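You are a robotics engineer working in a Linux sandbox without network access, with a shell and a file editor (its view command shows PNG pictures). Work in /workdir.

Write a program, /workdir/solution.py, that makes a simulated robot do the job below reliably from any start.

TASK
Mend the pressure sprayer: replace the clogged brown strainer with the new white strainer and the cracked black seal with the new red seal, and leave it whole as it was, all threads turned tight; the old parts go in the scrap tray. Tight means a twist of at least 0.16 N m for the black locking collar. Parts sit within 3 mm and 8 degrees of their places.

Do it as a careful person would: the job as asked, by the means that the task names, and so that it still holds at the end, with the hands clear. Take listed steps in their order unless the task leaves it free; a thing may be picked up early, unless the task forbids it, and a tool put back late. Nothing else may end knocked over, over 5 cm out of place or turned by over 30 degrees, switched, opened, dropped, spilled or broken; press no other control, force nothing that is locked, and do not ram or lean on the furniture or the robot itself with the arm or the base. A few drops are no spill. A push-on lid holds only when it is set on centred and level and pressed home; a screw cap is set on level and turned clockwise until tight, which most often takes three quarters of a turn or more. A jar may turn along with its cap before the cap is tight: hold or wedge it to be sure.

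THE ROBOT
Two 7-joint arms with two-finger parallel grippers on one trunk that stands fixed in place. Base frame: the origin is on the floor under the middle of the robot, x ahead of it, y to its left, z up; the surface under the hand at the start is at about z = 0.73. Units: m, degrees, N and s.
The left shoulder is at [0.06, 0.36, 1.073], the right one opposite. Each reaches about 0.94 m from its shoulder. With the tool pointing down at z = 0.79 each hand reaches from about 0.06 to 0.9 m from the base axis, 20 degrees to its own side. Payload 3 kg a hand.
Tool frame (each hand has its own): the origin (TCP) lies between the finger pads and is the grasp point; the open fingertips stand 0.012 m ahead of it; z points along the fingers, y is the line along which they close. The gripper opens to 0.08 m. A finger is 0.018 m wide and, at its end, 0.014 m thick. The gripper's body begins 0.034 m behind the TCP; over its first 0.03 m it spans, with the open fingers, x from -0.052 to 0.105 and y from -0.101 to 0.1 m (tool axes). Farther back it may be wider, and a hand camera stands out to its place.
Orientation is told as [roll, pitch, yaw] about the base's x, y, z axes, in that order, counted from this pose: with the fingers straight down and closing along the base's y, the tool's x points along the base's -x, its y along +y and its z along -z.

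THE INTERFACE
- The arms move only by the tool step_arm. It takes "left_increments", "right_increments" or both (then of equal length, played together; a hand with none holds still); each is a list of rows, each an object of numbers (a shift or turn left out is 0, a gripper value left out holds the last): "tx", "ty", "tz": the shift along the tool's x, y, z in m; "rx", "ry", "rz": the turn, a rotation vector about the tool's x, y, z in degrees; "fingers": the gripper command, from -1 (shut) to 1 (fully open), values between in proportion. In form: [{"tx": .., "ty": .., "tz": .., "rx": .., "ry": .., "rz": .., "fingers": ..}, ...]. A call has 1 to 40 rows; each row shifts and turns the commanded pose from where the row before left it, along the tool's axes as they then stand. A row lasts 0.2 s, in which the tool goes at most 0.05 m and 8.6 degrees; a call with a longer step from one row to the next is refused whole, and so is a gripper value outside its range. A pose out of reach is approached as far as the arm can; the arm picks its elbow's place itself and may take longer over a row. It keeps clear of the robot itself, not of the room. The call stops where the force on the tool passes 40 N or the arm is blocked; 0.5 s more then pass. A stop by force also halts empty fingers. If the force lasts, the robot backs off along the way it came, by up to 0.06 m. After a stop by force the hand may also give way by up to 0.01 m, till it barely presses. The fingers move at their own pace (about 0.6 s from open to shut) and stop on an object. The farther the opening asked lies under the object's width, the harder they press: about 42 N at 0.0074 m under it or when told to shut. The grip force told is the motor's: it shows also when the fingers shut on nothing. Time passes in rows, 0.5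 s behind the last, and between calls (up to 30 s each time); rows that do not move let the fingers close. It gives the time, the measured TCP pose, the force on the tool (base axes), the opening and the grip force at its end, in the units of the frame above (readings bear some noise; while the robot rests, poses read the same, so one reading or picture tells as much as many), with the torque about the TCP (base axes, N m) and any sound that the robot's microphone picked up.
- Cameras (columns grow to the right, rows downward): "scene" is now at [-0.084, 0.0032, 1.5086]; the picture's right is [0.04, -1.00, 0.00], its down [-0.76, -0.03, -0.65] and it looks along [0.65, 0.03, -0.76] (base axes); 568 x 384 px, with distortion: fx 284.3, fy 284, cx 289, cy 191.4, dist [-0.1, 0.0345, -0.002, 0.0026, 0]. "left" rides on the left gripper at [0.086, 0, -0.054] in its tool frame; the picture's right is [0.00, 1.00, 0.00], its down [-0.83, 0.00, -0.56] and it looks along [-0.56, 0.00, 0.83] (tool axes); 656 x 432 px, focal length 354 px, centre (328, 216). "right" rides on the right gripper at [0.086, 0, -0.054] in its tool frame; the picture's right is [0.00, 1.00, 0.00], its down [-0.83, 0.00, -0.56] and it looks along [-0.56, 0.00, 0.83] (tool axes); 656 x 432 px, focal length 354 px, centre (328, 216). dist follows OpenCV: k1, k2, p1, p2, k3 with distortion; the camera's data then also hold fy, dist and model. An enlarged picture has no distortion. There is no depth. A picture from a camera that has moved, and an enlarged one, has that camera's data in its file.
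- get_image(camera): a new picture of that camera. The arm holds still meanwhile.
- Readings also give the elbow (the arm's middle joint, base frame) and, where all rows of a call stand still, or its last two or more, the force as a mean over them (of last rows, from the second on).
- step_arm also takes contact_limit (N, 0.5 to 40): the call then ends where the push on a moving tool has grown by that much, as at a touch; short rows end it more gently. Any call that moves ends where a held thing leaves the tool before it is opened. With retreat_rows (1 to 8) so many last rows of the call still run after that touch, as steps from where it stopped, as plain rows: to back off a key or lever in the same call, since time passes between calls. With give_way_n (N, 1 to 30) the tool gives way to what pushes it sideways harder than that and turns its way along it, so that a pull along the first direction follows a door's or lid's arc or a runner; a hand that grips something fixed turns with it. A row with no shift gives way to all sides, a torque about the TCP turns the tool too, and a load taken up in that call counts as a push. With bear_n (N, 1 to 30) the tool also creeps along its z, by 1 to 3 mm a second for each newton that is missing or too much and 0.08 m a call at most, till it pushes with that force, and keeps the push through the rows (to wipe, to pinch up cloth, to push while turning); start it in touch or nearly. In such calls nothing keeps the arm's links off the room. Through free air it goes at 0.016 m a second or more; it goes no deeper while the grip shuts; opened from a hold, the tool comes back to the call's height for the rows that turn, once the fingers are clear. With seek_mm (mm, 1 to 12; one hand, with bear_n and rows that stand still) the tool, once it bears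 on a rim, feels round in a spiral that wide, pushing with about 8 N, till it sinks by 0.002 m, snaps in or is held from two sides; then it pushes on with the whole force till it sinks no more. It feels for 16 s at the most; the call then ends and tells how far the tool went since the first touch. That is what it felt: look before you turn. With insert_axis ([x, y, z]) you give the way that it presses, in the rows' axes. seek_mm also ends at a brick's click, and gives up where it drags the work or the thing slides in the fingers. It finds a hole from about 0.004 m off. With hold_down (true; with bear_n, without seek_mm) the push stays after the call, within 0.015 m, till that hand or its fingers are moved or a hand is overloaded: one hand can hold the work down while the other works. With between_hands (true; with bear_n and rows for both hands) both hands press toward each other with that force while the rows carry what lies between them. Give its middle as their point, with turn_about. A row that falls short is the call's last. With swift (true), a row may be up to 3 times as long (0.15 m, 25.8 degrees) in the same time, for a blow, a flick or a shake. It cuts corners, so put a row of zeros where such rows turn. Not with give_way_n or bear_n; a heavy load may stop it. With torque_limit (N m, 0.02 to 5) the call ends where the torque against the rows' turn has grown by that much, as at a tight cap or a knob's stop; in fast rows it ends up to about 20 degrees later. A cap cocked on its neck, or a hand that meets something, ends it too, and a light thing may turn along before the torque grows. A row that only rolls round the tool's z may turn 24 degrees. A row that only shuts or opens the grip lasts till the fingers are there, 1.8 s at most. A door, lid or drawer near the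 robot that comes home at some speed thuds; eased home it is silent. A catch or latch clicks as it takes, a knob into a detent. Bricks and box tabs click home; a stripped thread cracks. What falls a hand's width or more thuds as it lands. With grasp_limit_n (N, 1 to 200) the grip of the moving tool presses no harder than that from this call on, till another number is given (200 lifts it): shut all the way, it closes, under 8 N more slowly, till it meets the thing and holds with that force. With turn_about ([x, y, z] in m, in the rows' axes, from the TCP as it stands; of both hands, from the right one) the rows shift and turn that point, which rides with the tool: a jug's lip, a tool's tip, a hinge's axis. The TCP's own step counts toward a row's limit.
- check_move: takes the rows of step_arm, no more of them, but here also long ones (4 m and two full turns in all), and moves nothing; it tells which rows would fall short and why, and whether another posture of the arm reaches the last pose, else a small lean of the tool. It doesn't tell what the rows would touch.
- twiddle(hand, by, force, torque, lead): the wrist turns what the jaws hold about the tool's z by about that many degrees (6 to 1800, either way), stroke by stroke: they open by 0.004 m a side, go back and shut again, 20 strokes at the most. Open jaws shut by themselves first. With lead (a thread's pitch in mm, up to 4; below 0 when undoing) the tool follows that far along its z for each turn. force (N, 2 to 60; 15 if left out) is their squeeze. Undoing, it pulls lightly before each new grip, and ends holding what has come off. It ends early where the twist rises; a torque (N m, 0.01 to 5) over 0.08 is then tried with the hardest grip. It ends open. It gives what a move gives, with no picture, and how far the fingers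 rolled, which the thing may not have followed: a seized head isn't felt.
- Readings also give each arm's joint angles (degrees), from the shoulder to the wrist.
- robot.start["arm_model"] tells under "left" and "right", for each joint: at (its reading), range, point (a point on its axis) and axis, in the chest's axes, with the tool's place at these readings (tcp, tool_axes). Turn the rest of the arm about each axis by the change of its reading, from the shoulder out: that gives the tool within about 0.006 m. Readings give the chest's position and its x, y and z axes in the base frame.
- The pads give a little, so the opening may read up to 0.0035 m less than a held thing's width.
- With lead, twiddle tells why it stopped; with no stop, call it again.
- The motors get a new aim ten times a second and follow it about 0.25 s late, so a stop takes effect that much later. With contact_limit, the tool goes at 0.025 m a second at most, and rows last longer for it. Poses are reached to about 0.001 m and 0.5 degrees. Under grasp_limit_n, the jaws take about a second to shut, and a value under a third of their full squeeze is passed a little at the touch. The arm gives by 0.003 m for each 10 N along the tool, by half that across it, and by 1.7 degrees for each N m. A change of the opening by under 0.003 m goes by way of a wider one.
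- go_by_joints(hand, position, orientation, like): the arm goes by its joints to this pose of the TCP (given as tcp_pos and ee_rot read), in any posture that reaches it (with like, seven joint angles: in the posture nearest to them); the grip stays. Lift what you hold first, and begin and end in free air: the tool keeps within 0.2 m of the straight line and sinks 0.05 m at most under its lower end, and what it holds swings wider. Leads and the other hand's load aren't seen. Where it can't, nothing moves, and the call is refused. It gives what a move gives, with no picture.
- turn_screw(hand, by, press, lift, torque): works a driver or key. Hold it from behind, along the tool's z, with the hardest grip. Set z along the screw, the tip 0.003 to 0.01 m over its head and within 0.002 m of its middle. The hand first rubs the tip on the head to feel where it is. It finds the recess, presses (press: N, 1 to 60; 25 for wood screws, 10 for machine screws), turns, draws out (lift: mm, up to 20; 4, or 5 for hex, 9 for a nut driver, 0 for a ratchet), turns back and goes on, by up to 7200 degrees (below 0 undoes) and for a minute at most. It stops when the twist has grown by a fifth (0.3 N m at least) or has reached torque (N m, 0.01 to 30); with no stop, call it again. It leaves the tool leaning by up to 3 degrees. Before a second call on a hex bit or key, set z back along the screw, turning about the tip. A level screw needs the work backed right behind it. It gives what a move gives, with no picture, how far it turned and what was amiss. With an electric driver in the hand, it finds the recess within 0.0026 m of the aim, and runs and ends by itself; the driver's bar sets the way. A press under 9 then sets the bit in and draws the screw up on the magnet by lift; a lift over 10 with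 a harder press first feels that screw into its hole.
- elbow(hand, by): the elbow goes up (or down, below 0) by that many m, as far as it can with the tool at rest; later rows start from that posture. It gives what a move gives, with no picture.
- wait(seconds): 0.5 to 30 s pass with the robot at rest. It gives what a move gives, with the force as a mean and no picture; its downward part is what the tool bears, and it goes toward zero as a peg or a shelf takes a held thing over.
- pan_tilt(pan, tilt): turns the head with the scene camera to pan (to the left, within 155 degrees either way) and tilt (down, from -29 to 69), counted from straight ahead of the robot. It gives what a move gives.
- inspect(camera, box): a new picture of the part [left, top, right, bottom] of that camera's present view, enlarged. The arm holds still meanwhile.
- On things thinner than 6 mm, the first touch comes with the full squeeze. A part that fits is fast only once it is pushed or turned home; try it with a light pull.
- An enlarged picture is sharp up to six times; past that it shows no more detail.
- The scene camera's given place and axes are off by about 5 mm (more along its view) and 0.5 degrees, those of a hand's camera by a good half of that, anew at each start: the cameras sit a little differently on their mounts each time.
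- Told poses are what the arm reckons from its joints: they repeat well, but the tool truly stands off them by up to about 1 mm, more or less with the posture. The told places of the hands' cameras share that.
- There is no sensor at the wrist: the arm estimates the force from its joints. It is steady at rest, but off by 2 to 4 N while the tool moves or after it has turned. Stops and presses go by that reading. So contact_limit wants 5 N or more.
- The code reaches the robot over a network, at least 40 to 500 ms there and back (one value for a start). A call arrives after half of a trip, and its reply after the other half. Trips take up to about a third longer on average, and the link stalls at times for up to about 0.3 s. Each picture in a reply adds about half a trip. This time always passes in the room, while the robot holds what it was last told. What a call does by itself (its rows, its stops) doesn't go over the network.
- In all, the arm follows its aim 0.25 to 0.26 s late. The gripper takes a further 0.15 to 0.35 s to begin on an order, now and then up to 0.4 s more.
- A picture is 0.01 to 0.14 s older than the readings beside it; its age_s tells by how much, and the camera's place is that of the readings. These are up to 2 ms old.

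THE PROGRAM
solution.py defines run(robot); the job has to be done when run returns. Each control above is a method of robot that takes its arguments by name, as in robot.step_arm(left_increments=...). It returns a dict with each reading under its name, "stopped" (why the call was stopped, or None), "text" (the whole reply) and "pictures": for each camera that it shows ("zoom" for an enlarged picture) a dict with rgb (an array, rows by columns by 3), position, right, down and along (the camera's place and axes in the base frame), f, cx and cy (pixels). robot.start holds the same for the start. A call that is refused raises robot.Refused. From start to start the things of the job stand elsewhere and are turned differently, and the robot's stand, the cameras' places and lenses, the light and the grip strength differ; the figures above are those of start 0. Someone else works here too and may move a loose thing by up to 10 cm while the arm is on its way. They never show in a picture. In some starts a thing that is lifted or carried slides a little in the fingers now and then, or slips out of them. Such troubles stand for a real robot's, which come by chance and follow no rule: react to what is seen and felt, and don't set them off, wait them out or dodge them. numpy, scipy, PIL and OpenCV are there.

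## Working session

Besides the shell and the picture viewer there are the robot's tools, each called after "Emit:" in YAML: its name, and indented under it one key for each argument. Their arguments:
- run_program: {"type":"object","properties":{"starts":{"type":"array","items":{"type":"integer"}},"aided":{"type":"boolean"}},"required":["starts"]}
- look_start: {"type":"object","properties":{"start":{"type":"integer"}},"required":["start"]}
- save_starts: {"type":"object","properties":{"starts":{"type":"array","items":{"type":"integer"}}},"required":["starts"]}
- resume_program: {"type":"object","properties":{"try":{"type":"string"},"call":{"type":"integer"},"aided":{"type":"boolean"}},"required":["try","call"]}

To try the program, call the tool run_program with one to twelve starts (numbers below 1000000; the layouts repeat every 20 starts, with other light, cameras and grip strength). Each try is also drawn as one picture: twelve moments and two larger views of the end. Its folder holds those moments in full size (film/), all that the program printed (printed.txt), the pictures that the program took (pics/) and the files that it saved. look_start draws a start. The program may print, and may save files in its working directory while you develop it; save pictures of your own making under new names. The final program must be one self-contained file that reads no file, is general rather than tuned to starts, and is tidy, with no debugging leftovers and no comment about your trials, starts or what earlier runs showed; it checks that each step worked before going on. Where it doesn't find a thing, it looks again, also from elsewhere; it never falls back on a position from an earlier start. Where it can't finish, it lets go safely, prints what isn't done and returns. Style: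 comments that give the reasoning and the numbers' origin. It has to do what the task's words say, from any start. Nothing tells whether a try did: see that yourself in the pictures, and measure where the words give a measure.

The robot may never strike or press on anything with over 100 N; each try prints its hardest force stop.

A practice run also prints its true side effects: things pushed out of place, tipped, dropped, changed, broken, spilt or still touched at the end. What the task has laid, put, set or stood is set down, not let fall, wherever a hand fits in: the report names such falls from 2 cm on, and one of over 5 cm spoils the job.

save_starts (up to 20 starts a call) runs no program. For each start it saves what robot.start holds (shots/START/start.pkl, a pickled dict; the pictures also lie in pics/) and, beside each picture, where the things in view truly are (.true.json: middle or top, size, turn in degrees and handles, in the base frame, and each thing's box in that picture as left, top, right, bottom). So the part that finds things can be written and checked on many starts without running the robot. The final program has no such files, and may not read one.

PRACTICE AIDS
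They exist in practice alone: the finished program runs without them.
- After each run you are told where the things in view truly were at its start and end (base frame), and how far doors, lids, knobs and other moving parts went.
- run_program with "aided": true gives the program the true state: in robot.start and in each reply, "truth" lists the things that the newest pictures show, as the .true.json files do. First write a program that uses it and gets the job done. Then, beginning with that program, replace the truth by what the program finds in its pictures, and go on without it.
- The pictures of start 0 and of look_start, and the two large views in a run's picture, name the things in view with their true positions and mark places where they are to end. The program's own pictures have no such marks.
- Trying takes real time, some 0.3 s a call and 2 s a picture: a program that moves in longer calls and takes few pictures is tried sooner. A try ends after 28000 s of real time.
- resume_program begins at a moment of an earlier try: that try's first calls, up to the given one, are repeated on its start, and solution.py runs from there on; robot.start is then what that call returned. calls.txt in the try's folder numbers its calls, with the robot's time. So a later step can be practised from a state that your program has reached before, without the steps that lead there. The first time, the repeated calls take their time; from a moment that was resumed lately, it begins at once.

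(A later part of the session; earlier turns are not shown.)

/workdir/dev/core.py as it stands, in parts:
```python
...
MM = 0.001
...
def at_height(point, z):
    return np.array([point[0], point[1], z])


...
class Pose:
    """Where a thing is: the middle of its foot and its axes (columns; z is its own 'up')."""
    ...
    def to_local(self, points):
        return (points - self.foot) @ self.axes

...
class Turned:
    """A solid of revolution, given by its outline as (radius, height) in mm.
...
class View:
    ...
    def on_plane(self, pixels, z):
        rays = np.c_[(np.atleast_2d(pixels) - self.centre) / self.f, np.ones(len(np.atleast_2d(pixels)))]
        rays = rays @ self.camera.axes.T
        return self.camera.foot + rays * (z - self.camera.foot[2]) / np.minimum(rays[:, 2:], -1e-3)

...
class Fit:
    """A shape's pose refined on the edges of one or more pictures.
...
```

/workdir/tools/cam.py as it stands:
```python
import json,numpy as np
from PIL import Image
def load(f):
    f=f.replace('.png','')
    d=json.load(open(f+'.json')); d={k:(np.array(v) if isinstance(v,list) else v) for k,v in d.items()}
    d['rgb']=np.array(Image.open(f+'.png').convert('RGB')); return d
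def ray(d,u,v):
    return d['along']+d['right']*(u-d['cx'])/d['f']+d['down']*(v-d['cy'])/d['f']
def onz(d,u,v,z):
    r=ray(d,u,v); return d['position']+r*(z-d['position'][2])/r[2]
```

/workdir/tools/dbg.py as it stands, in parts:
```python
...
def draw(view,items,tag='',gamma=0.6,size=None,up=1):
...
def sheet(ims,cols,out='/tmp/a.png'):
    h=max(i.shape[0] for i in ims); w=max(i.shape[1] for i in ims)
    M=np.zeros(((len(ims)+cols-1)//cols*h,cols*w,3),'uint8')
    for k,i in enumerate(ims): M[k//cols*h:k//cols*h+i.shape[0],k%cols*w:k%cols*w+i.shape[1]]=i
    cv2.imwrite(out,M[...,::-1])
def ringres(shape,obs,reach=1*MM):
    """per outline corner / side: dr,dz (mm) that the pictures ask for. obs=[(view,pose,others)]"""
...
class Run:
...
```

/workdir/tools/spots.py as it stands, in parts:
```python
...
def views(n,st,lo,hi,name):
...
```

```bash
cd /workdir && ./py - <<'EOF'
import sys; sys.path.insert(0,'tools')
from dbg import *
R=Run(32,144)
for k in range(88,97):
    r=R[k]; print(k,r.who,[a for a in dir(r) if not a.startswith('_')])
m=R[92]
for p in m.parts: print(p and Pose(*p).foot)
print(m.board.foot, m.tray.foot)
ims=[draw(v,[],'room',size=(437,288)) for v in m.views]
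r=R[93]; ims+=[draw(v,[(r.shape,r.pose,r.others)],'93',size=(437,288)) for v in r.views]
r=R[95]; ims+=[draw(v,[(r.shape,r.pose,r.others)],'95',size=(437,288)) for v in r.views]
im=cv2.imread('runs/032_start144/film/09_389s.png')[...,::-1]; print(im.shape); ims.append(cv2.resize(im,(437,288)))
sheet(ims,3)
t=np.load('runs/032_start144/track.npy',allow_pickle=True); print(t.shape)
EOF
cat dev/aid.py | head -60
```

```text
88 recognise ['first', 'guess', 'n', 'others', 'part', 'pose', 'score', 'shape', 'share', 'truth', 'views', 'who']
89 recognise ['first', 'guess', 'n', 'others', 'part', 'pose', 'score', 'shape', 'share', 'truth', 'views', 'who']
90 look_for ['first', 'guess', 'n', 'others', 'part', 'pose', 'score', 'shape', 'share', 'truth', 'views', 'who']
91 leaflet_face ['first', 'guess', 'n', 'others', 'part', 'pose', 'score', 'shape', 'share', 'truth', 'views', 'who']
92 room ['board', 'corner', 'leaflet', 'parts', 'pts', 'tops', 'tray', 'views', 'who']
93 recognise ['first', 'guess', 'n', 'others', 'part', 'pose', 'score', 'shape', 'share', 'truth', 'views', 'who']
94 recognise ['first', 'guess', 'n', 'others', 'part', 'pose', 'score', 'shape', 'share', 'truth', 'views', 'who']
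95 check_grip ['first', 'guess', 'n', 'others', 'part', 'pose', 'score', 'shape', 'share', 'truth', 'views', 'who']
96 lower_into ['first', 'guess', 'n', 'others', 'part', 'pose', 'score', 'shape', 'share', 'truth', 'views', 'who']
[ 0.44 -0.01  0.74]
[ 0.43 -0.07  0.74]
[0.51 0.14 0.84]
[ 0.56 -0.07  0.74]
[0.58 0.32 0.74]
[0.46 0.37 0.74]
[0.51 0.14 0.74] [ 0.43 -0.06  0.74]
(400, 640, 3)
(334, 28)


# ---- dev helpers
import pickle, time as _time, sys as _sys
LOG=open('log.txt','w')
def fmt(x):
    if isinstance(x,np.ndarray): return '['+' '.join('%.1f'%v for v in x)+']'
    return '%.2f'%x if isinstance(x,(float,np.floating)) else str(x)
def log(*a):
    print('#%d %.0fs'%(SPY.n,SPY.t),*map(fmt,a),file=LOG,flush=True)
TRACK=[]
class Spy:
    def __init__(s,r):
        global SPY; SPY=s
        s.r=r; s.start=r.start; s.Refused=r.Refused; s.T={}; s.t=0; s.n=0; s.pic=0; s.fresh=set(); s.note(r.start); s.hook=None
    def note(s,x):
        s.fresh={t['name'] for t in x.get('truth') or []}
        for t in x.get('truth') or []:
            if 'centre' in t: s.T[t['name']]=t
        s.t=x.get('time_s',s.t); s.last=x
        if 'left_elbow' in x: TRACK.append([s.n,s.t]+[v for h in ('left','right') for k in ('_tcp_pos','_elbow','_joint angles') for v in x[h+k]])
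    def __getattr__(s,k):
        def f(**kw):
            s.n+=1
            if s.hook: kw=s.hook(k,kw) or kw
            x=getattr(s.r,k)(**kw); s.note(x)
            for p in (x.get('pictures') or {}).values(): p['seq']=s.pic; s.pic+=1
            L=[l[:130] for l in x['text'].split('\n') if l and not l.startswith(('left_','right_','time_s','chest','head pan','left joints allow','right joints allow','stops so far','every row','hardest press'))]
            if L and k not in ('inspect','get_image','wait'): log('     >',k,' | '.join(L).replace('the force on the tool changed by as much as was asked','TOUCH').split('; the commanded')[0])
            return x
        return f
NAMES={'old strainer':'brown strainer','new strainer':'white strainer','old seal':'black seal','new seal':'red seal','pump':'air pump','collar':'collar'}
def terr(part,pose):
    for n in SPY.fresh:
        if NAMES[part.name] in n and n in SPY.T: return 'err '+fmt((pose.to_world(part.shape.middle)-SPY.T[n]['centre'])/MM)+' ttilt %s'%SPY.T[n].get('tilt')
    return ''
REC=[]
def _p(p): return None if p is None else (p.foot.copy(),p.axes.copy())
def _v(v): return dict(seq=v.seq,cam=_p(v.camera),blinds=[(_p(a),b,c) for a,b,c in v.blinds],green=v.green)
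def _s(s): return next(k for k,v in globals().items() if v is s)
_vi=View.__init__
def vi(self,picture,*a,**k): _vi(self,picture,*a,**k); self.seq=picture.get('seq')
View.__init__=vi
_fi=Fit.__init__; LAST=[None]
def fi(self,views,shape,pose,shift,turn,others=(),*a,**k):
    _fi(self,views,shape,pose,shift,turn,others,*a,**k); f=_sys._getframe(1); who=f.f_code.co_name; LAST[0]=self
    if who in ('spot',): return
    REC.append(dict(who=who,n=SPY.n,views=[_v(v) for v in views],shape=_s(shape),guess=_p(pose),pose=_p(self.pose),share=self.share,score=self.score,others=[(_s(s),_p(p)) for s,p in others],
                    part=getattr(f.f_locals.get('part'),'name',None),first=_p(f.f_locals.get('guess')),truth={n:SPY.T[n] for n in SPY.fresh if n in SPY.T}))
    if who not in ('recognise','check_grip'): log('   fit r%d'%(len(REC)-1),who,_s(shape),self.share,(self.pose.foot-JOB.bench.neck.foot)/MM,'tilt',angle(self.pose.up,UP))
Fit.__init__=fi
_rec=recognise
def recognise(views,part,guess,reach,leans=(),others=(),**k):
    n=len(REC); r=_rec(views,part,guess,reach,leans,others,**k); i=max(range(n,len(REC)),key=lambda i:REC[i]['score']); F=REC[i]; p=Pose(*F['pose'])
    log('   rec r%d'%i,_sys._getframe(1).f_code.co_name,part.name,'OK' if r else 'NO',F['share'],'sc',*[x['score'] for x in REC[n:]],'tint',float(tint_share(views,part,p,others)),(p.foot-JOB.bench.neck.foot)/MM,'tilt',angle(p.up,UP),terr(part,p)); return r
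_cg=Hand.check_grip
def cg(self,*a,**k):
    g=self.grip; r=_cg(self,*a,**k); log('   grip r%d'%(len(REC)-1),self.part.name,LAST[0].share,self.grip.foot/MM,'was',g.foot/MM,'lean',np.degrees(self.grip.up[:2]),terr(self.part,self.pose@self.grip)); return r
Hand.check_grip=cg
def trace(cls,name,after=None):
```

View /tmp/a.png

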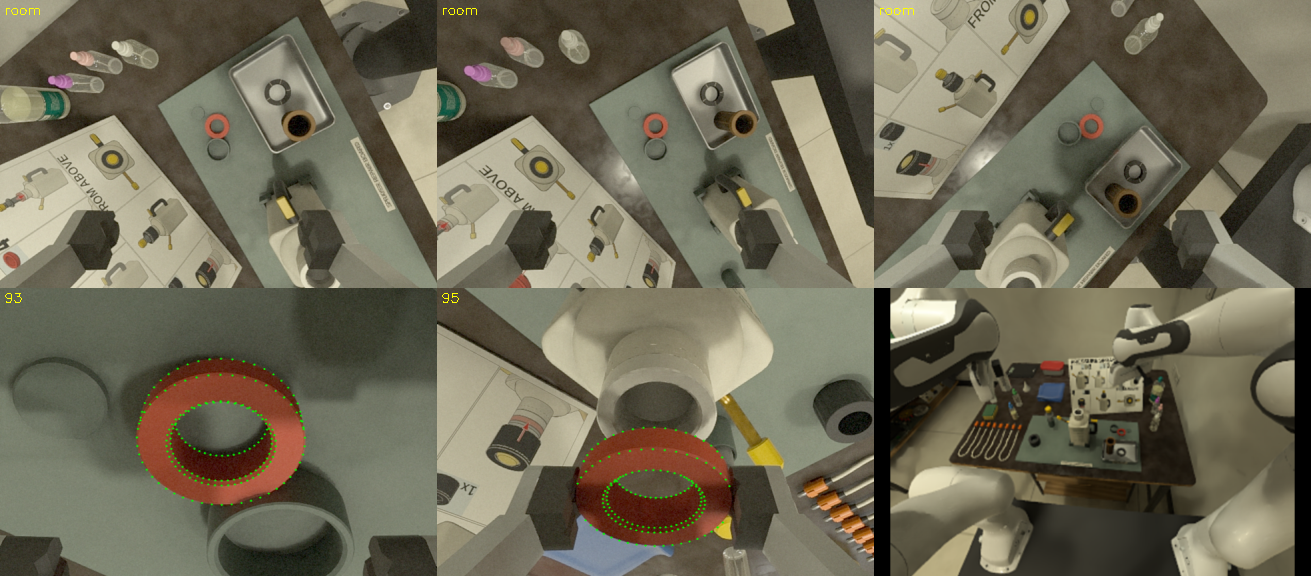

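```bash
cd /workdir && cat src/d_hands.py
```

```text
# ---------------------------------------------------------------------------- the robot

FINGERS_DOWN = np.diag([-1.0, 1.0, -1.0])
FINGERTIP = 12 * MM             # ahead of the TCP
PAD = 9 * MM                    # half a side of the square pads, which end at the fingertips
PALM = 34 * MM                  # behind the TCP
WIDE_OPEN = 80 * MM
PLAY = 9 * MM                   # of each open finger beside a part: three times the error of a look from afar
LEAST_PLAY = 4 * MM             # in tight places
WHOLE = 10.0                    # a picture's size that asks for the camera's whole view

# Boxes in the tool's axes: a finger, which slants outward from its pad; then body, camera, its plug and wrist.
FINGER = np.array([[(-9.5, 0, -6), (9.5, 14, 12)], [(-11, 0, -15), (11, 21, -6)], [(-11, 0, -34), (11, 25, -15)]]) * MM
BODY = np.array([[(-23, -102, -60), (23, 102, -34)], [(-32, -102, -110), (32, 102, -60)],
                 [(23, -15, -100), (106, 15, -40)], [(-52, -22, -98), (-23, 22, -52)],
                 [(-48, -48, -260), (48, 48, -110)]]) * MM


class Trouble(Exception):
    """A step cannot be finished."""


class Mishap(Exception):
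    """A try at a step went wrong, and another may work."""


def tool_axes(yaw):
    return spin(UP, yaw) @ FINGERS_DOWN


def turnings(pose):
    """A pose turned all round its own axis, in steps of 15 degrees."""
    return [Pose(pose.foot, pose.axes @ spin(UP, turn)) for turn in range(0, 360, 15)]


def grip_at(height, lean):
    """The tool's pose in a part's axes, with the pads' middle at a height; at lean 0 it comes from the top."""
    axes = spin(Y, lean) @ FINGERS_DOWN
    return Pose(UP * height - axes[:, 2] * (FINGERTIP - PAD), axes)


def top_grip(tips, lean):
    """The same, given by the height that the pads' lowest corner reaches."""
    return grip_at(tips + PAD * (np.cos(np.radians(lean)) + abs(np.sin(np.radians(lean)))), lean)


def gripped(tool, pose):
    """A part's pose in the tool's axes once the closing fingers have squared and centred it."""
    grip = tool.inverse() @ pose
    between = grip.at(-grip.foot @ grip.up)
    return grip.turned(swing(grip.up, grip.up * (X + UP)), between).shifted(-between * Y)


def opening(radius, play=PLAY):
    """The opening that leaves so much play on each side of a part."""
    return min(2 * (radius + play), WIDE_OPEN)


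def finger_boxes(width):
    """The fingers as boxes in the tool's axes."""
    finger = FINGER + Y * width / 2
    return np.vstack([finger, np.sort(finger * [1, -1, 1], axis=1)])


def hand_boxes(width):
    return np.vstack([finger_boxes(width), BODY])


@functools.lru_cache(maxsize=None)
def hand_points(width):
    return np.vstack([box_points(finger_boxes(width), 7 * MM), box_points(BODY, 15 * MM)])


def enlarge(robot, name, whole, point, size):
    """A picture `size` m high around a point of a camera's whole view; enlarged ones have no distortion."""
    limits = np.array(whole.rgb.shape[1::-1], float)
    half = np.clip(size * whole.scale(point) / limits[1], 1 / 6, 1) * limits / 2    # sharp up to six times
    middle = np.clip(whole.project(point), half, limits - half)
    box = [round(float(v)) for v in np.r_[middle - half, middle + half]]
    return robot.inspect(camera=name, box=box)["pictures"]["zoom"]


class Head:
    """The scene camera. It is off by some 15 mm at the table, so it only tells the hands where to look."""

    def __init__(self, robot):
        self.robot = robot
        self.whole = View(robot.start["pictures"]["scene"])
        self.green = USUAL_GREEN

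    def turn(self, pan, tilt):
        self.robot.pan_tilt(pan=pan, tilt=tilt)
        self.whole = View(self.robot.get_image(camera="scene")["pictures"]["scene"])

    def look(self, point, size):
        return View(enlarge(self.robot, "scene", self.whole, point, size), green=self.green)


class Arm:
    """An arm's joints, by the robot's own model.

    Left to itself the arm lets its elbow wander from move to move, as far as the wall. So for each
    long move the posture is worked out here, with the elbow straight up (the third joint at 0).
    """

    RADIUS = 52 * MM            # of the forearm
    LEAST_GAP = 28 * MM         # between elbow and wall: twice what the elbow strays from the way worked out here

    def __init__(self, start, name, tool):
        model = start["arm_model"][name]
        chest = Pose(start["chest position"], np.transpose(start["chest axes"]))
        self.first_joints, self.first_tool = np.array(model["at"]), tool
        self.points, self.axes = chest.to_world(np.array(model["point"])), model["axis"] @ chest.axes.T
        self.stops = np.transpose(model["range"]) + [[2], [-2]]
        self.bounds = self.stops + [[4], [-4]]          # of the postures that are asked for
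        self.bounds[0, 1] = -62             # with the upper arm farther back, any swing throws the elbow wide
        self.bounds[0, 3] = 40              # off the stretched elbow, where short moves need wide swings
        # Toward the wrist the forearm bends to the robot's middle, along the sixth joint's axis.
        inward = -self.axes[5] * np.sign(self.axes[5, 1] * self.points[0, 1])
        bend = np.array([(0, 0), (40, 0), (80, 0), (70, 60), (50, 120), (0, 180)]) * MM
        self.balls = self.points[5] + bend @ [inward, unit(self.points[3] - self.points[5])]
        self.wall = -np.inf                 # its y, once the board is found

    def links(self, joints):
        """How the chest and each link stand against the start."""
        turns = Rotation.from_rotvec(self.axes * (joints - self.first_joints)[:, None], degrees=True).as_matrix()
        links = [Pose(np.zeros(3))]
        for turn, point in zip(turns, self.points):
            links.append(links[-1] @ Pose(point - turn @ point, turn))
        return links

    def forearm(self, joints):
        """The middles of the balls that make up the forearm's front half."""
        return self.links(joints)[5].to_world(self.balls)

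    def wall_gap(self, links):
        """The room between the wall and the elbow, which is 0.11 m in radius."""
        return links[3].to_world(self.points[3])[1] - self.wall - 0.11

    def posture(self, pose, guess):
        """The joint angles for a tool pose with the elbow 40 mm off the wall, or None."""
        def misses(joints):
            links = self.links(joints)
            tool = links[-1] @ self.first_tool
            return np.r_[(tool.foot - pose.foot) / (5 * MM), rotvec(tool.axes @ pose.axes.T),
                         min(self.wall_gap(links) - 0.04, 0) / (5 * MM), 0.05 * joints[2]]

        guess = np.clip(guess, *self.bounds)
        joints = guess + least_squares(lambda change: misses(guess + change), np.zeros(7), x_scale=15,
                                       bounds=self.bounds - guess, method="dogbox", max_nfev=20).x
        return joints if np.abs(misses(joints)[:-1]).max() < 0.3 and abs(joints[2]) < 35 else None

    def follow(self, joints, poses):
        """The joints after going through close-set poses, or None if the arm would be thrown about or near the wall.

        On a straight way the arm turns its joints as little as it can; for one at its stop, the elbow swings.
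        """
        for pose in poses:
            links = self.links(joints)
            tool = links[-1] @ self.first_tool
            axes = np.array([link.axes @ axis for link, axis in zip(links, self.axes)])
            levers = tool.foot - [link.to_world(point) for link, point in zip(links, self.points)]
            rates = np.c_[np.radians(np.cross(axes, levers)), axes].T
            miss = np.r_[pose.foot - tool.foot, rotvec(pose.axes @ tool.axes.T)]
            wanted = joints + np.linalg.pinv(rates) @ miss
            free = wanted == np.clip(wanted, *self.stops)
            step = np.linalg.pinv(rates * free) @ miss
            joints = joints + step
            if free.sum() < 6 or np.abs(step).max() > 20 or self.wall_gap(self.links(joints)) < self.LEAST_GAP:
                return None
        return joints


class Hand:
    """One arm with its gripper and camera.

    `aim` is the commanded pose and `pose` the measured one; `part` is what it holds, and `grip`
    that part's pose in the tool's axes. `offset` makes up for this arm's error of reckoning.
    """

    def __init__(self, robot, name):
        self.robot, self.name = robot, name
        self.side = 1 if name == "left" else -1
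        self.offset = np.zeros(3)
        self.part = self.grip = None
        self.read(robot.start)
        self.aim, self.held_width = self.pose, 0.0
        self.barred = []                    # places that the wrist could not be brought to
        self.arm = Arm(robot.start, name, self.pose)
        self.shoulder = self.arm.points[1]
        self.lens = robot.start["pictures"][name]
        self.mount = self.pose.inverse() @ camera_of(self.lens)
        self.green = USUAL_GREEN
        # Out of the other arm's way and of the scene camera's sight of the board.
        self.home = Pose(self.shoulder + [0.27, 0.01 * self.side, 0.09], tool_axes(-60 * self.side))

    def read(self, reply):
        turn = Rotation.from_euler("xyz", reply[self.name + "_ee_rot"], degrees=True).as_matrix()
        self.pose = Pose(reply[self.name + "_tcp_pos"] + self.offset, turn @ FINGERS_DOWN)
        self.width, self.joints = reply[self.name + "_gripper_width"], np.array(reply[self.name + "_joint angles"])
        self.stopped = reply["stopped"] or ""
        return reply

    def bearing(self, point):
        """The yaw at which the camera is on the shoulder's side of a point."""
        reach = point - self.shoulder
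        return np.degrees(np.arctan2(reach[1], reach[0]))

    def easy_yaw(self, point):
        """The yaw at which the last joint (-209 to 119 degrees, mirrored on the left) is mid-range."""
        return self.bearing(point) - 45 * self.side

    def angles(self, pose):
        """A pose's tilt and yaw, counted so that no way between two poses crosses the last joint's stop."""
        tilt = swing(-UP, pose.up)
        easy = self.easy_yaw(pose.foot)
        yaw = rotvec(tilt.T @ pose.axes @ FINGERS_DOWN)[2]
        return np.r_[rotvec(tilt)[:2], (yaw - easy + 180) % 360 - 180 + easy]

    def between(self, start, goal, share):
        """The pose at a share of the straight way from one pose to another."""
        *tilt, yaw = (1 - share) * self.angles(start) + share * self.angles(goal)
        tilt = Rotation.from_rotvec([*tilt, 0], degrees=True).as_matrix()
        return Pose((1 - share) * start.foot + share * goal.foot, tilt @ tool_axes(yaw))

    def twist(self, pose):
        """About how far the last joint is from mid-range at a pose."""
        return abs(self.angles(pose)[2] - self.easy_yaw(pose.foot))

    def roll_to(self, pose):
        return abs(self.angles(pose)[2] - self.angles(self.aim)[2])

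    def wrist(self, pose):
        """The wrist's middle: by the arm's model 0.207 m behind the TCP and 0.088 m to the shoulder's side."""
        behind = pose.at(-0.207)
        inward = self.shoulder - behind
        return behind + 0.088 * unit(inward - pose.up * (inward @ pose.up))

    def may_reach(self, pose):
        """A quick guess whether the hand can come down to a pose.

        Upper arm and forearm span 0.21 to 0.72 m, and the last joint has 164 degrees each way.
        """
        span = self.wrist(pose) - self.shoulder
        least = at_height(span, max(span[2], 0))        # on its way down the wrist passes the shoulder
        return np.linalg.norm(least) > 0.24 and np.linalg.norm(span) < 0.705 and self.twist(pose) < 145

    def posture(self, pose):
        """The joints for a pose, sought from those of a hand that points down; the left arm's are mirrored."""
        bearing, yaw = -self.side * self.bearing(pose.foot), -self.side * self.angles(pose)[2]
        return self.arm.posture(pose, [bearing, 0, 0, 110, 0, 70, bearing - yaw])

    def follow(self, joints, poses):
        """The joints after going straight from pose to pose, or None."""
        return self.arm.follow(joints, (self.between(start, goal, share)
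                                        for start, goal in zip(poses, poses[1:]) for share in np.linspace(0, 1, 25)))

    def fly(self, goal):
        """Go through free air. Where the elbow would swing to the wall, the hand goes by way of a place farther out."""
        joints = self.posture(goal)
        path = [] if joints is None else np.linspace(self.joints, joints, 9)
        if any(self.arm.wall_gap(self.arm.links(joints)) < Arm.LEAST_GAP for joints in path):
            outward = unit(at_height(self.aim.foot + goal.foot - 2 * self.shoulder, 0))
            place = at_height(self.shoulder + 0.55 * outward, self.home.foot[2])
            self.move_joints(Pose(place, tool_axes(self.easy_yaw(place))))
        self.move_joints(goal)

    def move_joints(self, goal):
        """Go by the joints, into the posture with the elbow up; straight, if that is refused."""
        joints = self.posture(goal)
        if joints is None:
            raise Mishap(f"the {self.name} arm does not reach that far")
        orientation = Rotation.from_matrix(goal.axes @ FINGERS_DOWN).as_euler("xyz", degrees=True)
        try:
            self.read(self.robot.go_by_joints(hand=self.name, position=(goal.foot - self.offset).tolist(),
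                                              orientation=orientation.tolist(), like=joints.tolist()))
            arrived = not self.stopped
            self.aim = goal if arrived else self.pose
            self.mind_part()
        except self.robot.Refused:
            arrived = self.move(goal)
        if not arrived:
            self.barred.append(self.wrist(goal))
            raise Mishap(f"the {self.name} arm was held up on its way")

    def rows(self, poses, pace, turn=8.4, roll=20):
        """The rows from the aim through the poses, each of `pace` m and `turn` (rolling: `roll`) degrees at most."""
        rows, last = [], self.aim
        for goal in poses:
            start, way, change = last, goal.foot - last.foot, self.angles(goal) - self.angles(last)
            only_rolls = np.allclose(np.r_[change[:2], np.cross(way, goal.up)], 0) and np.linalg.norm(way) < PITCH
            turned = np.linalg.norm(change[:2]) + abs(change[2])
            count = int(np.ceil(max(np.linalg.norm(way) / pace, turned / (roll if only_rolls else turn)) - 1e-6))
            for share in np.arange(1, count + 1) / max(count, 1):
                pose = self.between(start, goal, share)
                step = last.inverse() @ pose
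                numbers = np.round(np.r_[step.foot, rotvec(step.axes)], 7).tolist()
                rows.append(dict(zip(("tx", "ty", "tz", "rx", "ry", "rz"), numbers)))
                last = pose
        return rows

    def play(self, rows, **options):
        """Run rows; False if they were stopped or fell short."""
        for first in range(0, len(rows), 40):
            increments = {self.name + "_increments": rows[first:first + 40]}
            try:
                reply = self.read(self.robot.step_arm(**increments, **options))
            except self.robot.Refused as refusal:
                raise Mishap(f"a move of the {self.name} hand was refused") from refusal
            if self.stopped or "out of reach" in reply["text"]:
                return False
        return True

    def move(self, *poses, pace=0.045, roll=20, **options):
        """Go straight from pose to pose; False if the hand did not get there."""
        start = self.aim
        arrived = self.play(self.rows(poses, pace, roll=roll), **options)
        self.aim = poses[-1] if arrived else self.pose
        if not arrived and "blocked" in self.stopped:
            self.barred.append(self.wrist(poses[-1]))
        if not arrived and "row's line" in self.stopped:        # a touch leaves the aim on its line
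            way = unit(poses[-1].foot - start.foot)
            self.aim = start.shifted(way * (way @ (self.pose.foot - start.foot)))
        self.mind_part()
        return arrived

    def go(self, *poses, **options):
        """A move that has to arrive."""
        if not self.move(*poses, **options):
            raise Mishap(f"the {self.name} hand was held up on its way")

    def feel(self, way, limit=8, slow=6 * MM):
        """Shift until a touch; gives the length left over. The last `slow` m go at 10 mm a second.

        The limit in N is about twice the error of the force reading on the move.
        """
        goal = self.aim.shifted(way)
        length = np.linalg.norm(way)
        if length <= slow or self.move(goal.shifted(-unit(way) * slow), pace=5 * MM, contact_limit=limit):
            self.move(goal, pace=2 * MM, contact_limit=limit)
        return unit(way) @ (goal.foot - self.pose.foot)

    def rest(self, seconds=0.5):
        """Let the arm settle. Counting the next move from where it truly is takes out the servos' lag."""
        self.read(self.robot.wait(seconds=seconds))
        self.aim = self.pose
        self.mind_part()

    def mind_part(self):
        """Notice a slip. The fingers then open, as they may have closed on something else."""
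        if self.part and ("left the tool" in self.stopped or self.width < self.held_width - 12 * MM):
            part, self.part = self.part, None
            part.lost_at = self.pose.foot
            self.open(self.held_width + 6 * MM)
            raise Mishap(f"the {part.name} slipped out of the fingers")

    def open(self, width=WIDE_OPEN):
        self.play([{"fingers": 2 * min(float(width) / WIDE_OPEN, 1.0) - 1}])

    def shut(self, radius, squeeze=25):
        """Close the fingers; False unless they stop at that radius (the pads give up to 3.5 mm).

        The squeeze in N spares the thin plastic, and still holds against the push of a touch.
        """
        self.play([{"fingers": -1}], grasp_limit_n=squeeze)
        return -4 * MM < self.width - 2 * radius < 3 * MM

    def hold(self, part, pose):
        """Note that the fingers hold a part, which is at that pose now."""
        self.part, self.grip, self.held_width = part, gripped(self.pose, pose), self.width
        part.pose, part.taken = None, True

    def release(self, play=7 * MM):
        """Let go of the part where it is."""
        self.part.pose, self.part = self.pose @ self.grip, None
        self.open(self.width + 2 * play)

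    def resting(self, axes, spot):
        """The tool's pose nearest to `axes` in which the held part would rest on a spot."""
        shape, up = self.part.shape, axes @ self.grip.up
        axes = swing(up, max(self.part.rests, key=lambda rest: rest @ up)) @ axes
        held = Pose(np.zeros(3), axes) @ self.grip
        lowest = min(shape.lowest(held), lowest_corner(hand_boxes(self.width), axes))
        return Pose(spot - at_height(held.to_world(shape.middle), lowest), axes)

    def look(self, point, size):
        """An enlarged view around a point. The camera is placed by the tool's pose and the calibrated mount."""
        self.rest()
        camera = self.pose @ self.mount
        fingers = [(self.pose, low - MM, high + MM) for low, high in finger_boxes(self.width)]
        return View(enlarge(self.robot, self.name, View(self.lens, camera), point, size), camera, fingers, self.green)

    def check_grip(self, view, others=()):
        """Measure the held part anew: it may have slid down, or pivoted between the pads."""
        shape, held = self.part.shape, self.pose @ self.grip
        poses = [held.turned(spin(self.pose.axes[:, 1], a), self.pose.foot) for a in range(-15, 16, 3)]
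        shifts = lattice((8 * MM, 0, 8 * MM), MM) @ self.pose.axes.T - 5 * MM * self.pose.up * self.pose.up[2]
        _, held = best_match([view], shape, poses, shifts, 0.7 * MM, others)
        fit = Fit([view], shape, held, (2 * MM, 0.5 * MM, 2 * MM), 3, others, axes=self.pose.axes)
        if fit.share > FOUND:
            self.grip = self.pose.inverse() @ fit.pose
```

```bash
cd /workdir && ./py - <<'EOF'
import sys; sys.path.insert(0,'tools')
from dbg import *
np.set_printoptions(precision=4)
t=np.load('runs/032_start144/track.npy')
for r in t:
    if 265<=r[0]<=273: print(int(r[0]),r[1],r[15:18],r[18:21],np.round(r[21:28],1))
R=Run(32,144); m=R[92]; print(m.board.foot, R[93].pose.foot, R[90].pose.foot)
EOF
cat src/e_bench.py
```

```text
265 386.8 [0.5647 0.0219 1.096 ] [ 0.1892 -0.2248  1.341 ] [ 45.8  20.3   1.2  89.5 -33.1  83.8 -83.4]
266 389.4 [ 0.5593 -0.0753  1.0449] [ 0.1592 -0.3002  1.3781] [ 35.8   6.2  -6.2 114.7   0.7  59.4  -8.4]
267 391.2 [ 0.5592 -0.0749  0.7987] [ 0.2631 -0.248   1.3029] [ 28.5  30.5   1.1 120.8  -1.5  29.   -7. ]
268 392.3 [ 0.5591 -0.0751  0.7985] [ 0.2619 -0.2481  1.3039] [ 28.6  30.5   1.1 120.9  -1.5  28.9  -7. ]
270 393.7 [ 0.5587 -0.075   0.7926] [ 0.2652 -0.2461  1.2999] [ 28.9  31.3   0.8 120.7  -2.1  28.5  -6.8]
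271 396.1 [ 0.5579 -0.0754  0.7542] [ 0.282  -0.2359  1.2778] [ 29.   36.4   0.7 119.3  -2.3  24.6  -6.5]
272 397.6 [ 0.558  -0.0755  0.7542] [ 0.282  -0.2359  1.2778] [ 29.   36.5   0.6 119.3  -2.4  24.6  -6.4]
273 398.6 [ 0.5599 -0.0759  0.798 ] [ 0.263  -0.248   1.3031] [ 28.7  30.6   0.9 120.8  -2.3  29.   -6.6]
[0.5059 0.1405 0.7379] [ 0.5596 -0.0742  0.738 ] [ 0.5601 -0.0746  0.7365]
# ---------------------------------------------------------------------------- the work place

class Bench:
    """What is known of the work place: the board with the tank, the tray and the parts."""

    def __init__(self, board, parts):
        self.board, self.parts = board, parts
        self.tray = self.leaflet = None     # the leaflet's pose is kept in the board's axes

    @property
    def neck(self):
        """The middle of the neck's rim."""
        return Pose(self.board.at(NECK_HEIGHT))

    @property
    def stand(self):
        return Pose(self.board.to_world(STAND_PLACE))

    def seat(self, part):
        return self.neck.shifted(UP * part.seat)

    def stack(self):
        """The parts on the tank, from below."""
        return [p for p in self.parts if p.pose and apart(p.pose.foot, self.neck.foot) < 15 * MM]

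    def on_board(self, points, margin=0.0):
        local, (low, high) = self.board.to_local(points)[..., :2], BOARD_CORNERS[::2, :2] * MM
        return np.all((local > low + margin) & (local < high - margin), axis=-1)

    def in_tray(self, points):
        if not self.tray:
            return np.zeros(points.shape[:-1], bool)
        return np.all(np.abs(self.tray.to_local(points)[..., :2]) < TRAY_BOXES[0, 1, :2], axis=-1)

    def floor(self, points):
        """The height of the table, the board or the tray's floor under points."""
        return (self.board.foot[2] - BOARD_THICKNESS * ~self.on_board(points)
                + TRAY_BOXES[0, 1, 2] * self.in_tray(points))

    def roofed(self, points):
        """Whether any of the points would meet the handle or the wand on its way straight up."""
        return box_distance(OVERHANGS * [(1, 1, 0), (1, 1, 1)], self.board.to_local(points)) < 5 * MM

    def detour(self, start, end):
        """The places by which a way to or from the neck keeps off the handle and the wand."""
        if apart(start, self.neck.foot) > apart(end, self.neck.foot):
            return self.detour(end, start)[::-1]
        x, y, _ = self.board.to_local(end)
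        if apart(start, self.neck.foot) > 0.03 or abs(y) < 0.05:
            return []
        return list(self.board.to_world(DETOUR[:2 if x < DETOUR[1, 0] else 1] * [1, np.sign(y), 1]))

    def solids(self, without=None):
        """The things that may hide a part."""
        parts = [(p.shape, p.pose) for p in self.parts if p.pose and p is not without]
        return [(TANK, self.neck), (STAND, self.stand)] + parts

    def green_in(self, view):
        """The board's colour in a view: that of the greener places where the board should be."""
        points = self.board.to_world(lattice((0.13, 0.3, 0), 0.01))
        points = points[view.sees(points, self.solids())]
        if len(points) < 300:
            return view.green
        colours = sample(view.smooth, view.project(points))
        greenness = colours[:, 1] / (colours[:, 0] + 1)
        return np.median(colours[greenness > np.percentile(greenness, 60)], axis=0)

    def see_tray(self, view):
        """Look for the tray near where it was, or all over the board: a rim with no bare floor inside it."""
        tile, bare, found = 0.08, view.bare(), []
        shifts = lattice((tile / 2, tile / 2, 0), 3 * MM)
        inside = lattice((0.081, 0.051, 0), 0.01) + TRAY.middle
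        if self.tray:
            guesses = [self.tray.turned(spin(UP, a), self.tray.foot) for a in (-5, 0, 5)]
        else:
            places = self.board.to_world(lattice((0.17, 0.33, 0), tile))
            guesses = [Pose(place, spin(UP, a)) for place in places[view.sees(places)] for a in range(0, 180, 5)]
        for guess in guesses:
            scores = match([view], TRAY, guess, shifts, 2.5 * MM)
            scores -= sample(bare, view.shifted(guess.to_world(inside), shifts)).mean(axis=1)
            found.append((scores.max(), guess.shifted(shifts[scores.argmax()])))
        self.tray = None
        poses = [pose.turned(spin(UP, a), pose.foot) for score, pose in best_first(found)[:3] if score > 0
                 for a in range(-3, 4)]
        if poses:
            _, pose = best_match([view], TRAY, poses, lattice((4 * MM, 4 * MM, 0), MM), MM)
            fit = Fit([view], TRAY, pose, (5 * MM, 5 * MM, 0.5 * MM), (0, 0, 5), self.solids(), grade=0.6 * MM)
            if fit.share * fit.count > 0.55 * len(TRAY.lines[0]):       # over half of the whole rim
                self.tray = fit.pose
        return self.tray is not None

    def see_leaflet(self, view):
        """Find about where the leaflet stands behind the board."""
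        tile = 0.08
        places = self.board.to_world(lattice((0.1, 0.25, 0), tile) + [0.25, 0, -BOARD_THICKNESS])
        guesses = [Pose(place, spin(UP, a)) for place in places for a in range(-36, 37, 2)]
        _, pose = best_match([view], LEAFLET, guesses, lattice((tile / 2, tile / 2, 0), 5 * MM), 5 * MM, self.solids())
        self.leaflet = self.board.inverse() @ pose

    def leaflet_face(self, views):
        """Points all over the leaflet, just where the views show it; none if they don't."""
        guess = self.board @ self.leaflet
        guesses = [guess.turned(spin(UP, a), guess.foot) for a in range(-6, 7)]
        _, pose = best_match(views, LEAFLET, guesses, lattice((0.03, 0.03, 0), 3 * MM), 3 * MM, self.solids())
        fit = Fit(views, LEAFLET, pose, (5 * MM, 5 * MM, 0.5 * MM), (0, 0, 2), self.solids(), reach=4 * MM, grade=MM)
        return fit.pose.to_world(LEAFLET_FACE) if fit.share > SURE else np.empty((0, 3))

    def spot(self, view, part, attitudes):
        """Where a view may show a part at rest, as (score, pose).

        Tile by tile, each attitude is tried at the places where the part's colour shows. Bare floor
        around a find raises its score, which sets real parts apart from those printed on the leaflet.
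        """
        shape, tile, found = part.shape, 0.06, []
        mask, bare = view.mask(part.colour), view.bare()
        shifts = lattice((tile / 2, tile / 2, 0), 3 * MM)
        around = np.array([spin(UP, a) @ X for a in range(0, 360, 15)]) * (shape.height / 2 + shape.radius)
        poses = [Pose(-axes @ shape.middle, axes) for axes in attitudes]
        poses = [pose.shifted(-UP * shape.lowest(pose)) for pose in poses]
        tints = np.array([pose.to_world(part.tint[::len(part.tint) // 12]) for pose in poses])
        centres = self.board.foot + lattice((0.37, 0.61, 0), tile)
        centres[:, 2] = self.floor(centres)
        centres = np.vstack([centres, self.board.to_world(PERCHES)])
        for centre in centres[view.sees(centres)]:
            shown = sample(mask, view.shifted(centre + tints.reshape(-1, 3), shifts))
            fitting = shown.reshape(len(shifts), *tints.shape[:2]).mean(axis=2).T > 0.5
            tried = [best_match([view], shape, [pose.shifted(centre)], shifts[fits], 2 * MM)
                     for pose, fits in zip(poses, fitting) if fits.any()]
            for score, pose in best_first(tried)[:2]:
                if score > 0.2:
                    pose = Fit([view], shape, pose, 3 * MM, 5, reach=4 * MM).pose
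                    score = match([view], shape, pose, np.zeros((1, 3)), MM)[0]
                    score *= min(1.0, tint_share([view], part, pose) / 0.6)
                    score *= 0.6 + 0.4 * sample(bare, view.project(pose.at(shape.height / 2) + around)).mean()
                    found.append((score, pose))
        return best_first(found)

    def see_loose(self, views, part):
        """Note where several views agree that a loose part is, with more than half of its edges."""
        others = self.solids(part)
        guesses = (pose for attitudes in (part.attitudes[:2], part.attitudes[2:]) for view in views[:3]
                   for _, pose in self.spot(view, part, attitudes)[:2])
        for guess in itertools.chain([part.pose] if part.pose else [], guesses):
            _, guess = best_match(views, part.shape, [guess], lattice([6 * MM] * 3, 2 * MM), 1.5 * MM, others)
            fit = Fit(views, part.shape, guess, 3 * MM, 5, others, reach=3 * MM, grade=0.5 * MM)
            if min(fit.score, fit.share) > 0.55:
                part.pose = fit.pose
                return


class Room:
    """The free room around a point.

    A ray that ends on bare board or table has met nothing, and above it all is taken to be free.
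    What no ray has cleared counts as filled, so solid things need not be known to be avoided.
    """

    CELL = 5 * MM
    REACH = 0.3                 # a leaning hand with its wrist

    def __init__(self, bench, views, centre, without=None):
        cells = centre + lattice((self.REACH + MM, self.REACH + MM, 0), self.CELL)
        size = (round(np.sqrt(len(cells))),) * 2
        cells[:, 2] = bench.board.foot[2]
        self.corner = cells[0]
        # Short of the board the table ends, so no ray can clear that side; only the robot is there.
        tops = np.where(bench.board.to_local(cells)[:, 0] < BOARD_CORNERS[0, 0] * MM, 0, TALLEST)
        for view in views:
            bare = view.bare()
            for level in np.arange(0, TALLEST, 2 * self.CELL):
                unknown = np.flatnonzero(tops > level)
                points = cells[unknown] + UP * level
                tops[unknown[view.sees(points) & (sample(bare, view.project(points)) > 0.5)]] = level
        # Known things enter with their true heights; the slivers left around them are no things.
        known = [bench.board.to_world(box_points(FIXTURES, 4 * MM)), bench.leaflet_face(views)]
        known += [bench.tray.to_world(box_points(TRAY_BOXES, 4 * MM))] if bench.tray else []
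        known += [pose.to_world(shape.skin(spacing=3 * MM)) for shape, pose in bench.solids(without)]
        heights = self.relief(np.vstack(known), size)
        overhangs = bench.board.to_world(box_points(OVERHANGS, 4 * MM))
        known += [overhangs] + [pose.to_world(shape.skin(spacing=3 * MM)) for shape, pose in bench.solids()]
        covered = ndimage.binary_dilation(ndimage.binary_fill_holes(self.relief(np.vstack(known), size) > -1))
        tops = ndimage.grey_opening(np.where(covered, 0, tops.reshape(size)), 2)
        self.tops = np.maximum(tops, heights)
        filled = np.arange(0, TALLEST + 0.1, self.CELL) < self.tops[..., None] + self.CELL / 2
        filled &= self.tops[..., None] > self.CELL      # the floor itself is minded by its exact height
        index = np.round((overhangs - self.corner) / self.CELL).astype(int)
        filled[tuple(index[np.all((index >= 0) & (index < filled.shape), axis=1)].T)] = True
        filled = ndimage.binary_fill_holes(filled)
        outside, inside = (ndimage.distance_transform_edt(mask) - 0.5 * mask for mask in (~filled, filled))
        self.distance = (outside - inside) * self.CELL

    def relief(self, points, size):
        """The highest of the points in each cell, or -1."""
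        index = np.round((points - self.corner)[:, :2] / self.CELL).astype(int)
        inside = np.all((index >= 0) & (index < size), axis=1)
        heights = np.full(size, -1.0)
        np.maximum.at(heights, tuple(index[inside].T), points[inside, 2] - self.corner[2])
        return heights

    def clearance(self, points):
        """The least distance from the points to anything that stands on the floor."""
        cells = (points - self.corner).T / self.CELL
        return ndimage.map_coordinates(self.distance, cells, order=1, mode="nearest").min()
```

```bash
cd /workdir && cat src/b_shapes.py
```

```text
# ---------------------------------------------------------------------------- the things
# Shapes as measured on enlarged pictures, with the 46 mm of the flanges for a scale.

NECK = Turned([(0, -20), (23, -20), (23, 0), (20.5, 0), (19.5, -1.5), (19.5, -19), (0, -19)], faint=(1, 5))
TANK = Turned([(0, -176), (44, -176), (44, -30), (23, -20), (23, 0), (19.5, 0), (19.5, -170), (0, -170)])
STRAINER = Turned([(0, 0), (16.7, 0), (18.5, 1.6), (18.5, 75), (23, 75), (23, 85), (17.5, 85), (16.5, 84),
                   (16.5, 2), (0, 2)], faint=(3, 8))
SEAL = Turned([(14, 0), (16, 0), (16, 4), (23, 4), (23, 12), (15, 12), (14, 11)], faint=(2,))
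PUMP_TOP = [(13.6, 99), (5, 99), (5, 106), (14, 106), (15.5, 107.4), (15.5, 123), (12.6, 126), (0, 126)]
PUMP = Turned([(0, 0), (11.5, 0), (13.5, 2), (13.5, 78), (23, 78), (23, 81), (13.6, 81)] + PUMP_TOP,
              faint=(3, 6, 8, 9, 10))
COLLAR = Turned([(24.5, 0), (28.4, 0), (28.4, 37.2), (16.6, 37.2), (16.6, 32), (24.5, 32)], faint=(4, 5))
# The tight collar with the pump that stands out of it.
HEAD = Turned([(0, 0), (28.4, 0), (28.4, 37.2), (16.6, 37.2), (16.6, 32), (13.6, 32)]
              + [(r, z - 49.1) for r, z in PUMP_TOP], faint=(4, 5, 7, 8, 9))
HEAD_SEAT = -10.9 * MM          # its foot against the neck's rim
PITCH = 4 * MM                  # of the collar's thread
THREAD = 10 * MM                # its length: two and a half turns

# The repair board, counted from the point of its top under the tank's axis.
NECK_HEIGHT = 176 * MM
BOARD_THICKNESS = 8 * MM
BOARD_CORNERS = np.array([(-160, -310, 0), (140, -310, 0), (140, 310, 0), (-160, 310, 0)])
BOARD = Frame(list(zip(BOARD_CORNERS, np.roll(BOARD_CORNERS, 1, axis=0))), 10 * MM)
STAND = Turned([(0, 0), (18, 0), (18, 45), (15, 45), (15, 1), (0, 1)], faint=(4,))      # the tube for the pump
STAND_PLACE = np.array([75, 175, 0]) * MM
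# Boxes (low and high corner): the tank, a low ring and the tank's corner stops; then its handle and wand.
FIXTURES = np.array([[(-46, -46, 0), (46, 46, 140)], [(53, -197, 0), (97, -153, 16)]]
                    + [[(x, y, 0), (x + 24, y + 24, 22)] for x in (-54, 30) for y in (-54, 30)]) * MM
OVERHANGS = np.array([[(-10, -93, 42), (10, -46, 146)], [(-8, 46, 108), (8, 108, 156)]]) * MM
# A ring that fell on those would end where no hand fits, so rings are carried round the tank's back, by these places.
DETOUR = np.array([(105, 0, 0), (55, 125, 0)]) * MM
# A fallen part may come to lie on the handle, the wand or the neck.
PERCHES = np.array([(0, -60, 140), (0, 60, 140), (0, 0, 186)]) * MM
WALL = -0.69                    # the room's wall, to the right of the table
TALLEST = 0.26                  # over the board: the leaflet's top; nothing on the table is higher

# The leaflet, an A3 card that leans back by 27 degrees, from the middle of its lower edge.
LEAFLET_CORNERS = np.array([(0, -210, 0), (0, 210, 0), (135, 210, 265), (135, -210, 265)])
LEAFLET = Frame(list(zip(LEAFLET_CORNERS, np.roll(LEAFLET_CORNERS, 1, axis=0))), 10 * MM)
LEAFLET_EDGES = np.linspace(LEAFLET_CORNERS[[0, 3]], LEAFLET_CORNERS[[1, 2]], 120, axis=1)      # lower and upper
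LEAFLET_FACE = np.linspace(*LEAFLET_EDGES, 60).reshape(-1, 3) * MM

# The scrap tray, from the middle of its underside: the straight parts of its rim, its floor and walls.
TRAY = Frame([[(-72, s * y, 30), (72, s * y, 30)] for s in (-1, 1) for y in (57, 60)]
             + [[(s * x, -47, 30), (s * x, 47, 30)] for s in (-1, 1) for x in (82, 85)], 4 * MM)
TRAY_BOXES = np.array([[(-85, -60, 0), (85, 60, 4)], [(-85, -60, 0), (85, -55, 30)], [(-85, 55, 0), (85, 60, 30)],
                       [(-85, -60, 0), (-80, 60, 30)], [(80, -60, 0), (85, 60, 30)]]) * MM

# Colours as ranges of log(red / green), log(green / blue) and log(brightness), each less the
# board's own value in the same camera; that takes out the light and the camera's cast.
COLOURS = {"board": ((-0.05, 0.05), (-0.08, 0.1), (-1.6, 0.4)),
           "table": ((0.18, 0.36), (0.0, 0.24), (-2.5, -0.5)),
           "red": ((0.55, 3), (-0.2, 0.6), (-2.5, 1)),
           "yellow": ((0.0, 0.55), (0.55, 4), (-2.5, 1)),
           "brown": ((0.3, 0.6), (0.27, 0.7), (-2.5, 0.4)),
           "black": ((0.03, 0.2), (-0.15, 0.2), (-3, 0.4)),
           "white": ((0.04, 0.2), (-0.12, 0.12), (-0.6, 1.5))}


class Part:
    """A loose part of the sprayer. Lengths are given in mm, heights from the part's foot.

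    `tinted`: the height from which up it shows its colour. `tilts`: at which it may lie or lean.
    `seat`: its foot's height over the neck's rim when it is in place.
    `rim`: the radius at which it is held from the top; the fingertips then reach down to `deep`,
    or to `shallow` where it sits on a part as wide as itself.
    """

    def __init__(self, name, colour, shape, tinted, tilts, seat, rim, deep, shallow):
        self.name, self.colour, self.shape = name, colour, shape
        self.seat, self.rim, self.deep, self.shallow = seat * MM, rim * MM, deep * MM, shallow * MM
        # Its straight stretches that are long enough to be held, as (low, high, radius).
        self.bands = [(z, z + dz, r) for (r, z), (_, dz) in zip(shape.outline, shape.steps) if dz > 7.5 * MM]
        self.skin, self.tint = shape.skin(), shape.skin(low=tinted * MM)
        self.attitudes = [np.eye(3), spin(X, 180)]
        self.attitudes += [spin(UP, a) @ spin(X, tilt) for tilt in tilts for a in range(0, 360, 10 * len(tilts))]
        self.rests = [axes[:, 2] for axes in self.attitudes if not 0.2 < abs(axes[2, 2]) < 0.99]
        self.see_through = colour == "white"        # the floor shows through the clean strainer's mesh
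        self.pose = None                    # where it was last seen at rest
        self.lost_at = None                 # where it slipped out of the fingers
        self.taken = False                  # whether a hand has had it
        self.brought = False                # whether a hand has set out to fit it


def strainer(name, colour):
    return Part(name, colour, STRAINER, 75, [86.5], -75, 23, 72, 77)


def seal(name, colour):
    return Part(name, colour, SEAL, 0, [45, 90, 135], 6, 23, 2, 6)


def pump():
    return Part("pump", "yellow", PUMP, 107, [83], -60, 15.5, 102, 102)


def collar():
    return Part("collar", "black", COLLAR, 0, [35, 90], -10.9, 28.4, 23.5, 23.5)


def box_points(boxes, spacing):
    """Points spread over the faces of boxes."""
    points = []
    for low, high in boxes:
        lines = [np.linspace(a, b, int((b - a) / spacing) + 2) for a, b in zip(low, high)]
        grid = np.stack(np.meshgrid(*lines), axis=-1).reshape(-1, 3)
        points.append(grid[((grid == low) | (grid == high)).any(axis=1)])
    return np.vstack(points)


def lowest_corner(boxes, axes):
    """The height of the lowest corner of boxes that are given in the axes."""
    return np.minimum(boxes[:, 0] * axes[2], boxes[:, 1] * axes[2]).sum(axis=1).min()


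def box_distance(boxes, points):
    """The least distance between boxes and points."""
    outside = np.maximum(np.maximum(boxes[:, None, 0] - points, points - boxes[:, None, 1]), 0)
    return np.linalg.norm(outside, axis=2).min()
```

```bash
cd /workdir && ./py - <<'EOF'
import sys; sys.path.insert(0,'tools')
from dbg import *
R=Run(32,144); m=R[92]; r=R[93]
v=r.views[0]; B=m.board
print(v.rgb.shape)
s=656/437
p=v.on_plane(np.array([[61*s,(400-288)*s]]),B.foot[2]+0.004); print(B.to_local(p)/MM)
ims=[]
for rad,h in ((13,4),(14,4),(13.5,3),(13.5,5)):
    D=Turned([(0,0),(rad,0),(rad,h),(0,h)])
    f=Fit([v]+R[90].views,D,Pose(at_height(p[0],B.foot[2])),(3*MM,3*MM,0.1*MM),0,reach=2*MM)
    print(rad,h,f.share,f.score,B.to_local(f.pose.foot)/MM)
    if not ims:
        ims=[draw(x,[(D,f.pose,[])],gamma=0.5) for x in [v]+R[90].views[-1:]]
        ringres(D,[(x,f.pose,[]) for x in [v]+R[90].views],2*MM)
sheet(ims,2)
EOF
```

```text
(432, 656, 3)
[[  73.28 -255.52    4.  ]]
13 4 0.7477477477477478 0.44485342195134886 [  74.41 -255.35   -0.02]
('ring', 1, 13.0, 0.0) n 66 dr,dz [-0.45  0.03] found 0.71
('ring', 2, 13.0, 4.0) n 144 dr,dz [-0.07 -0.18] found 0.63
('side', 0, 13.0, 0) n 12 dr,dz [-0.21 -0.  ] found 0.67
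14 4 0.6081081081081081 0.3665958785304126 [  73.38 -255.86    0.  ]
13.5 3 0.5694444444444444 0.36785959954209757 [  73.77 -255.82   -0.01]
13.5 5 0.5675675675675675 0.33875059264070384 [  73.3  -255.92   -0.01]
```

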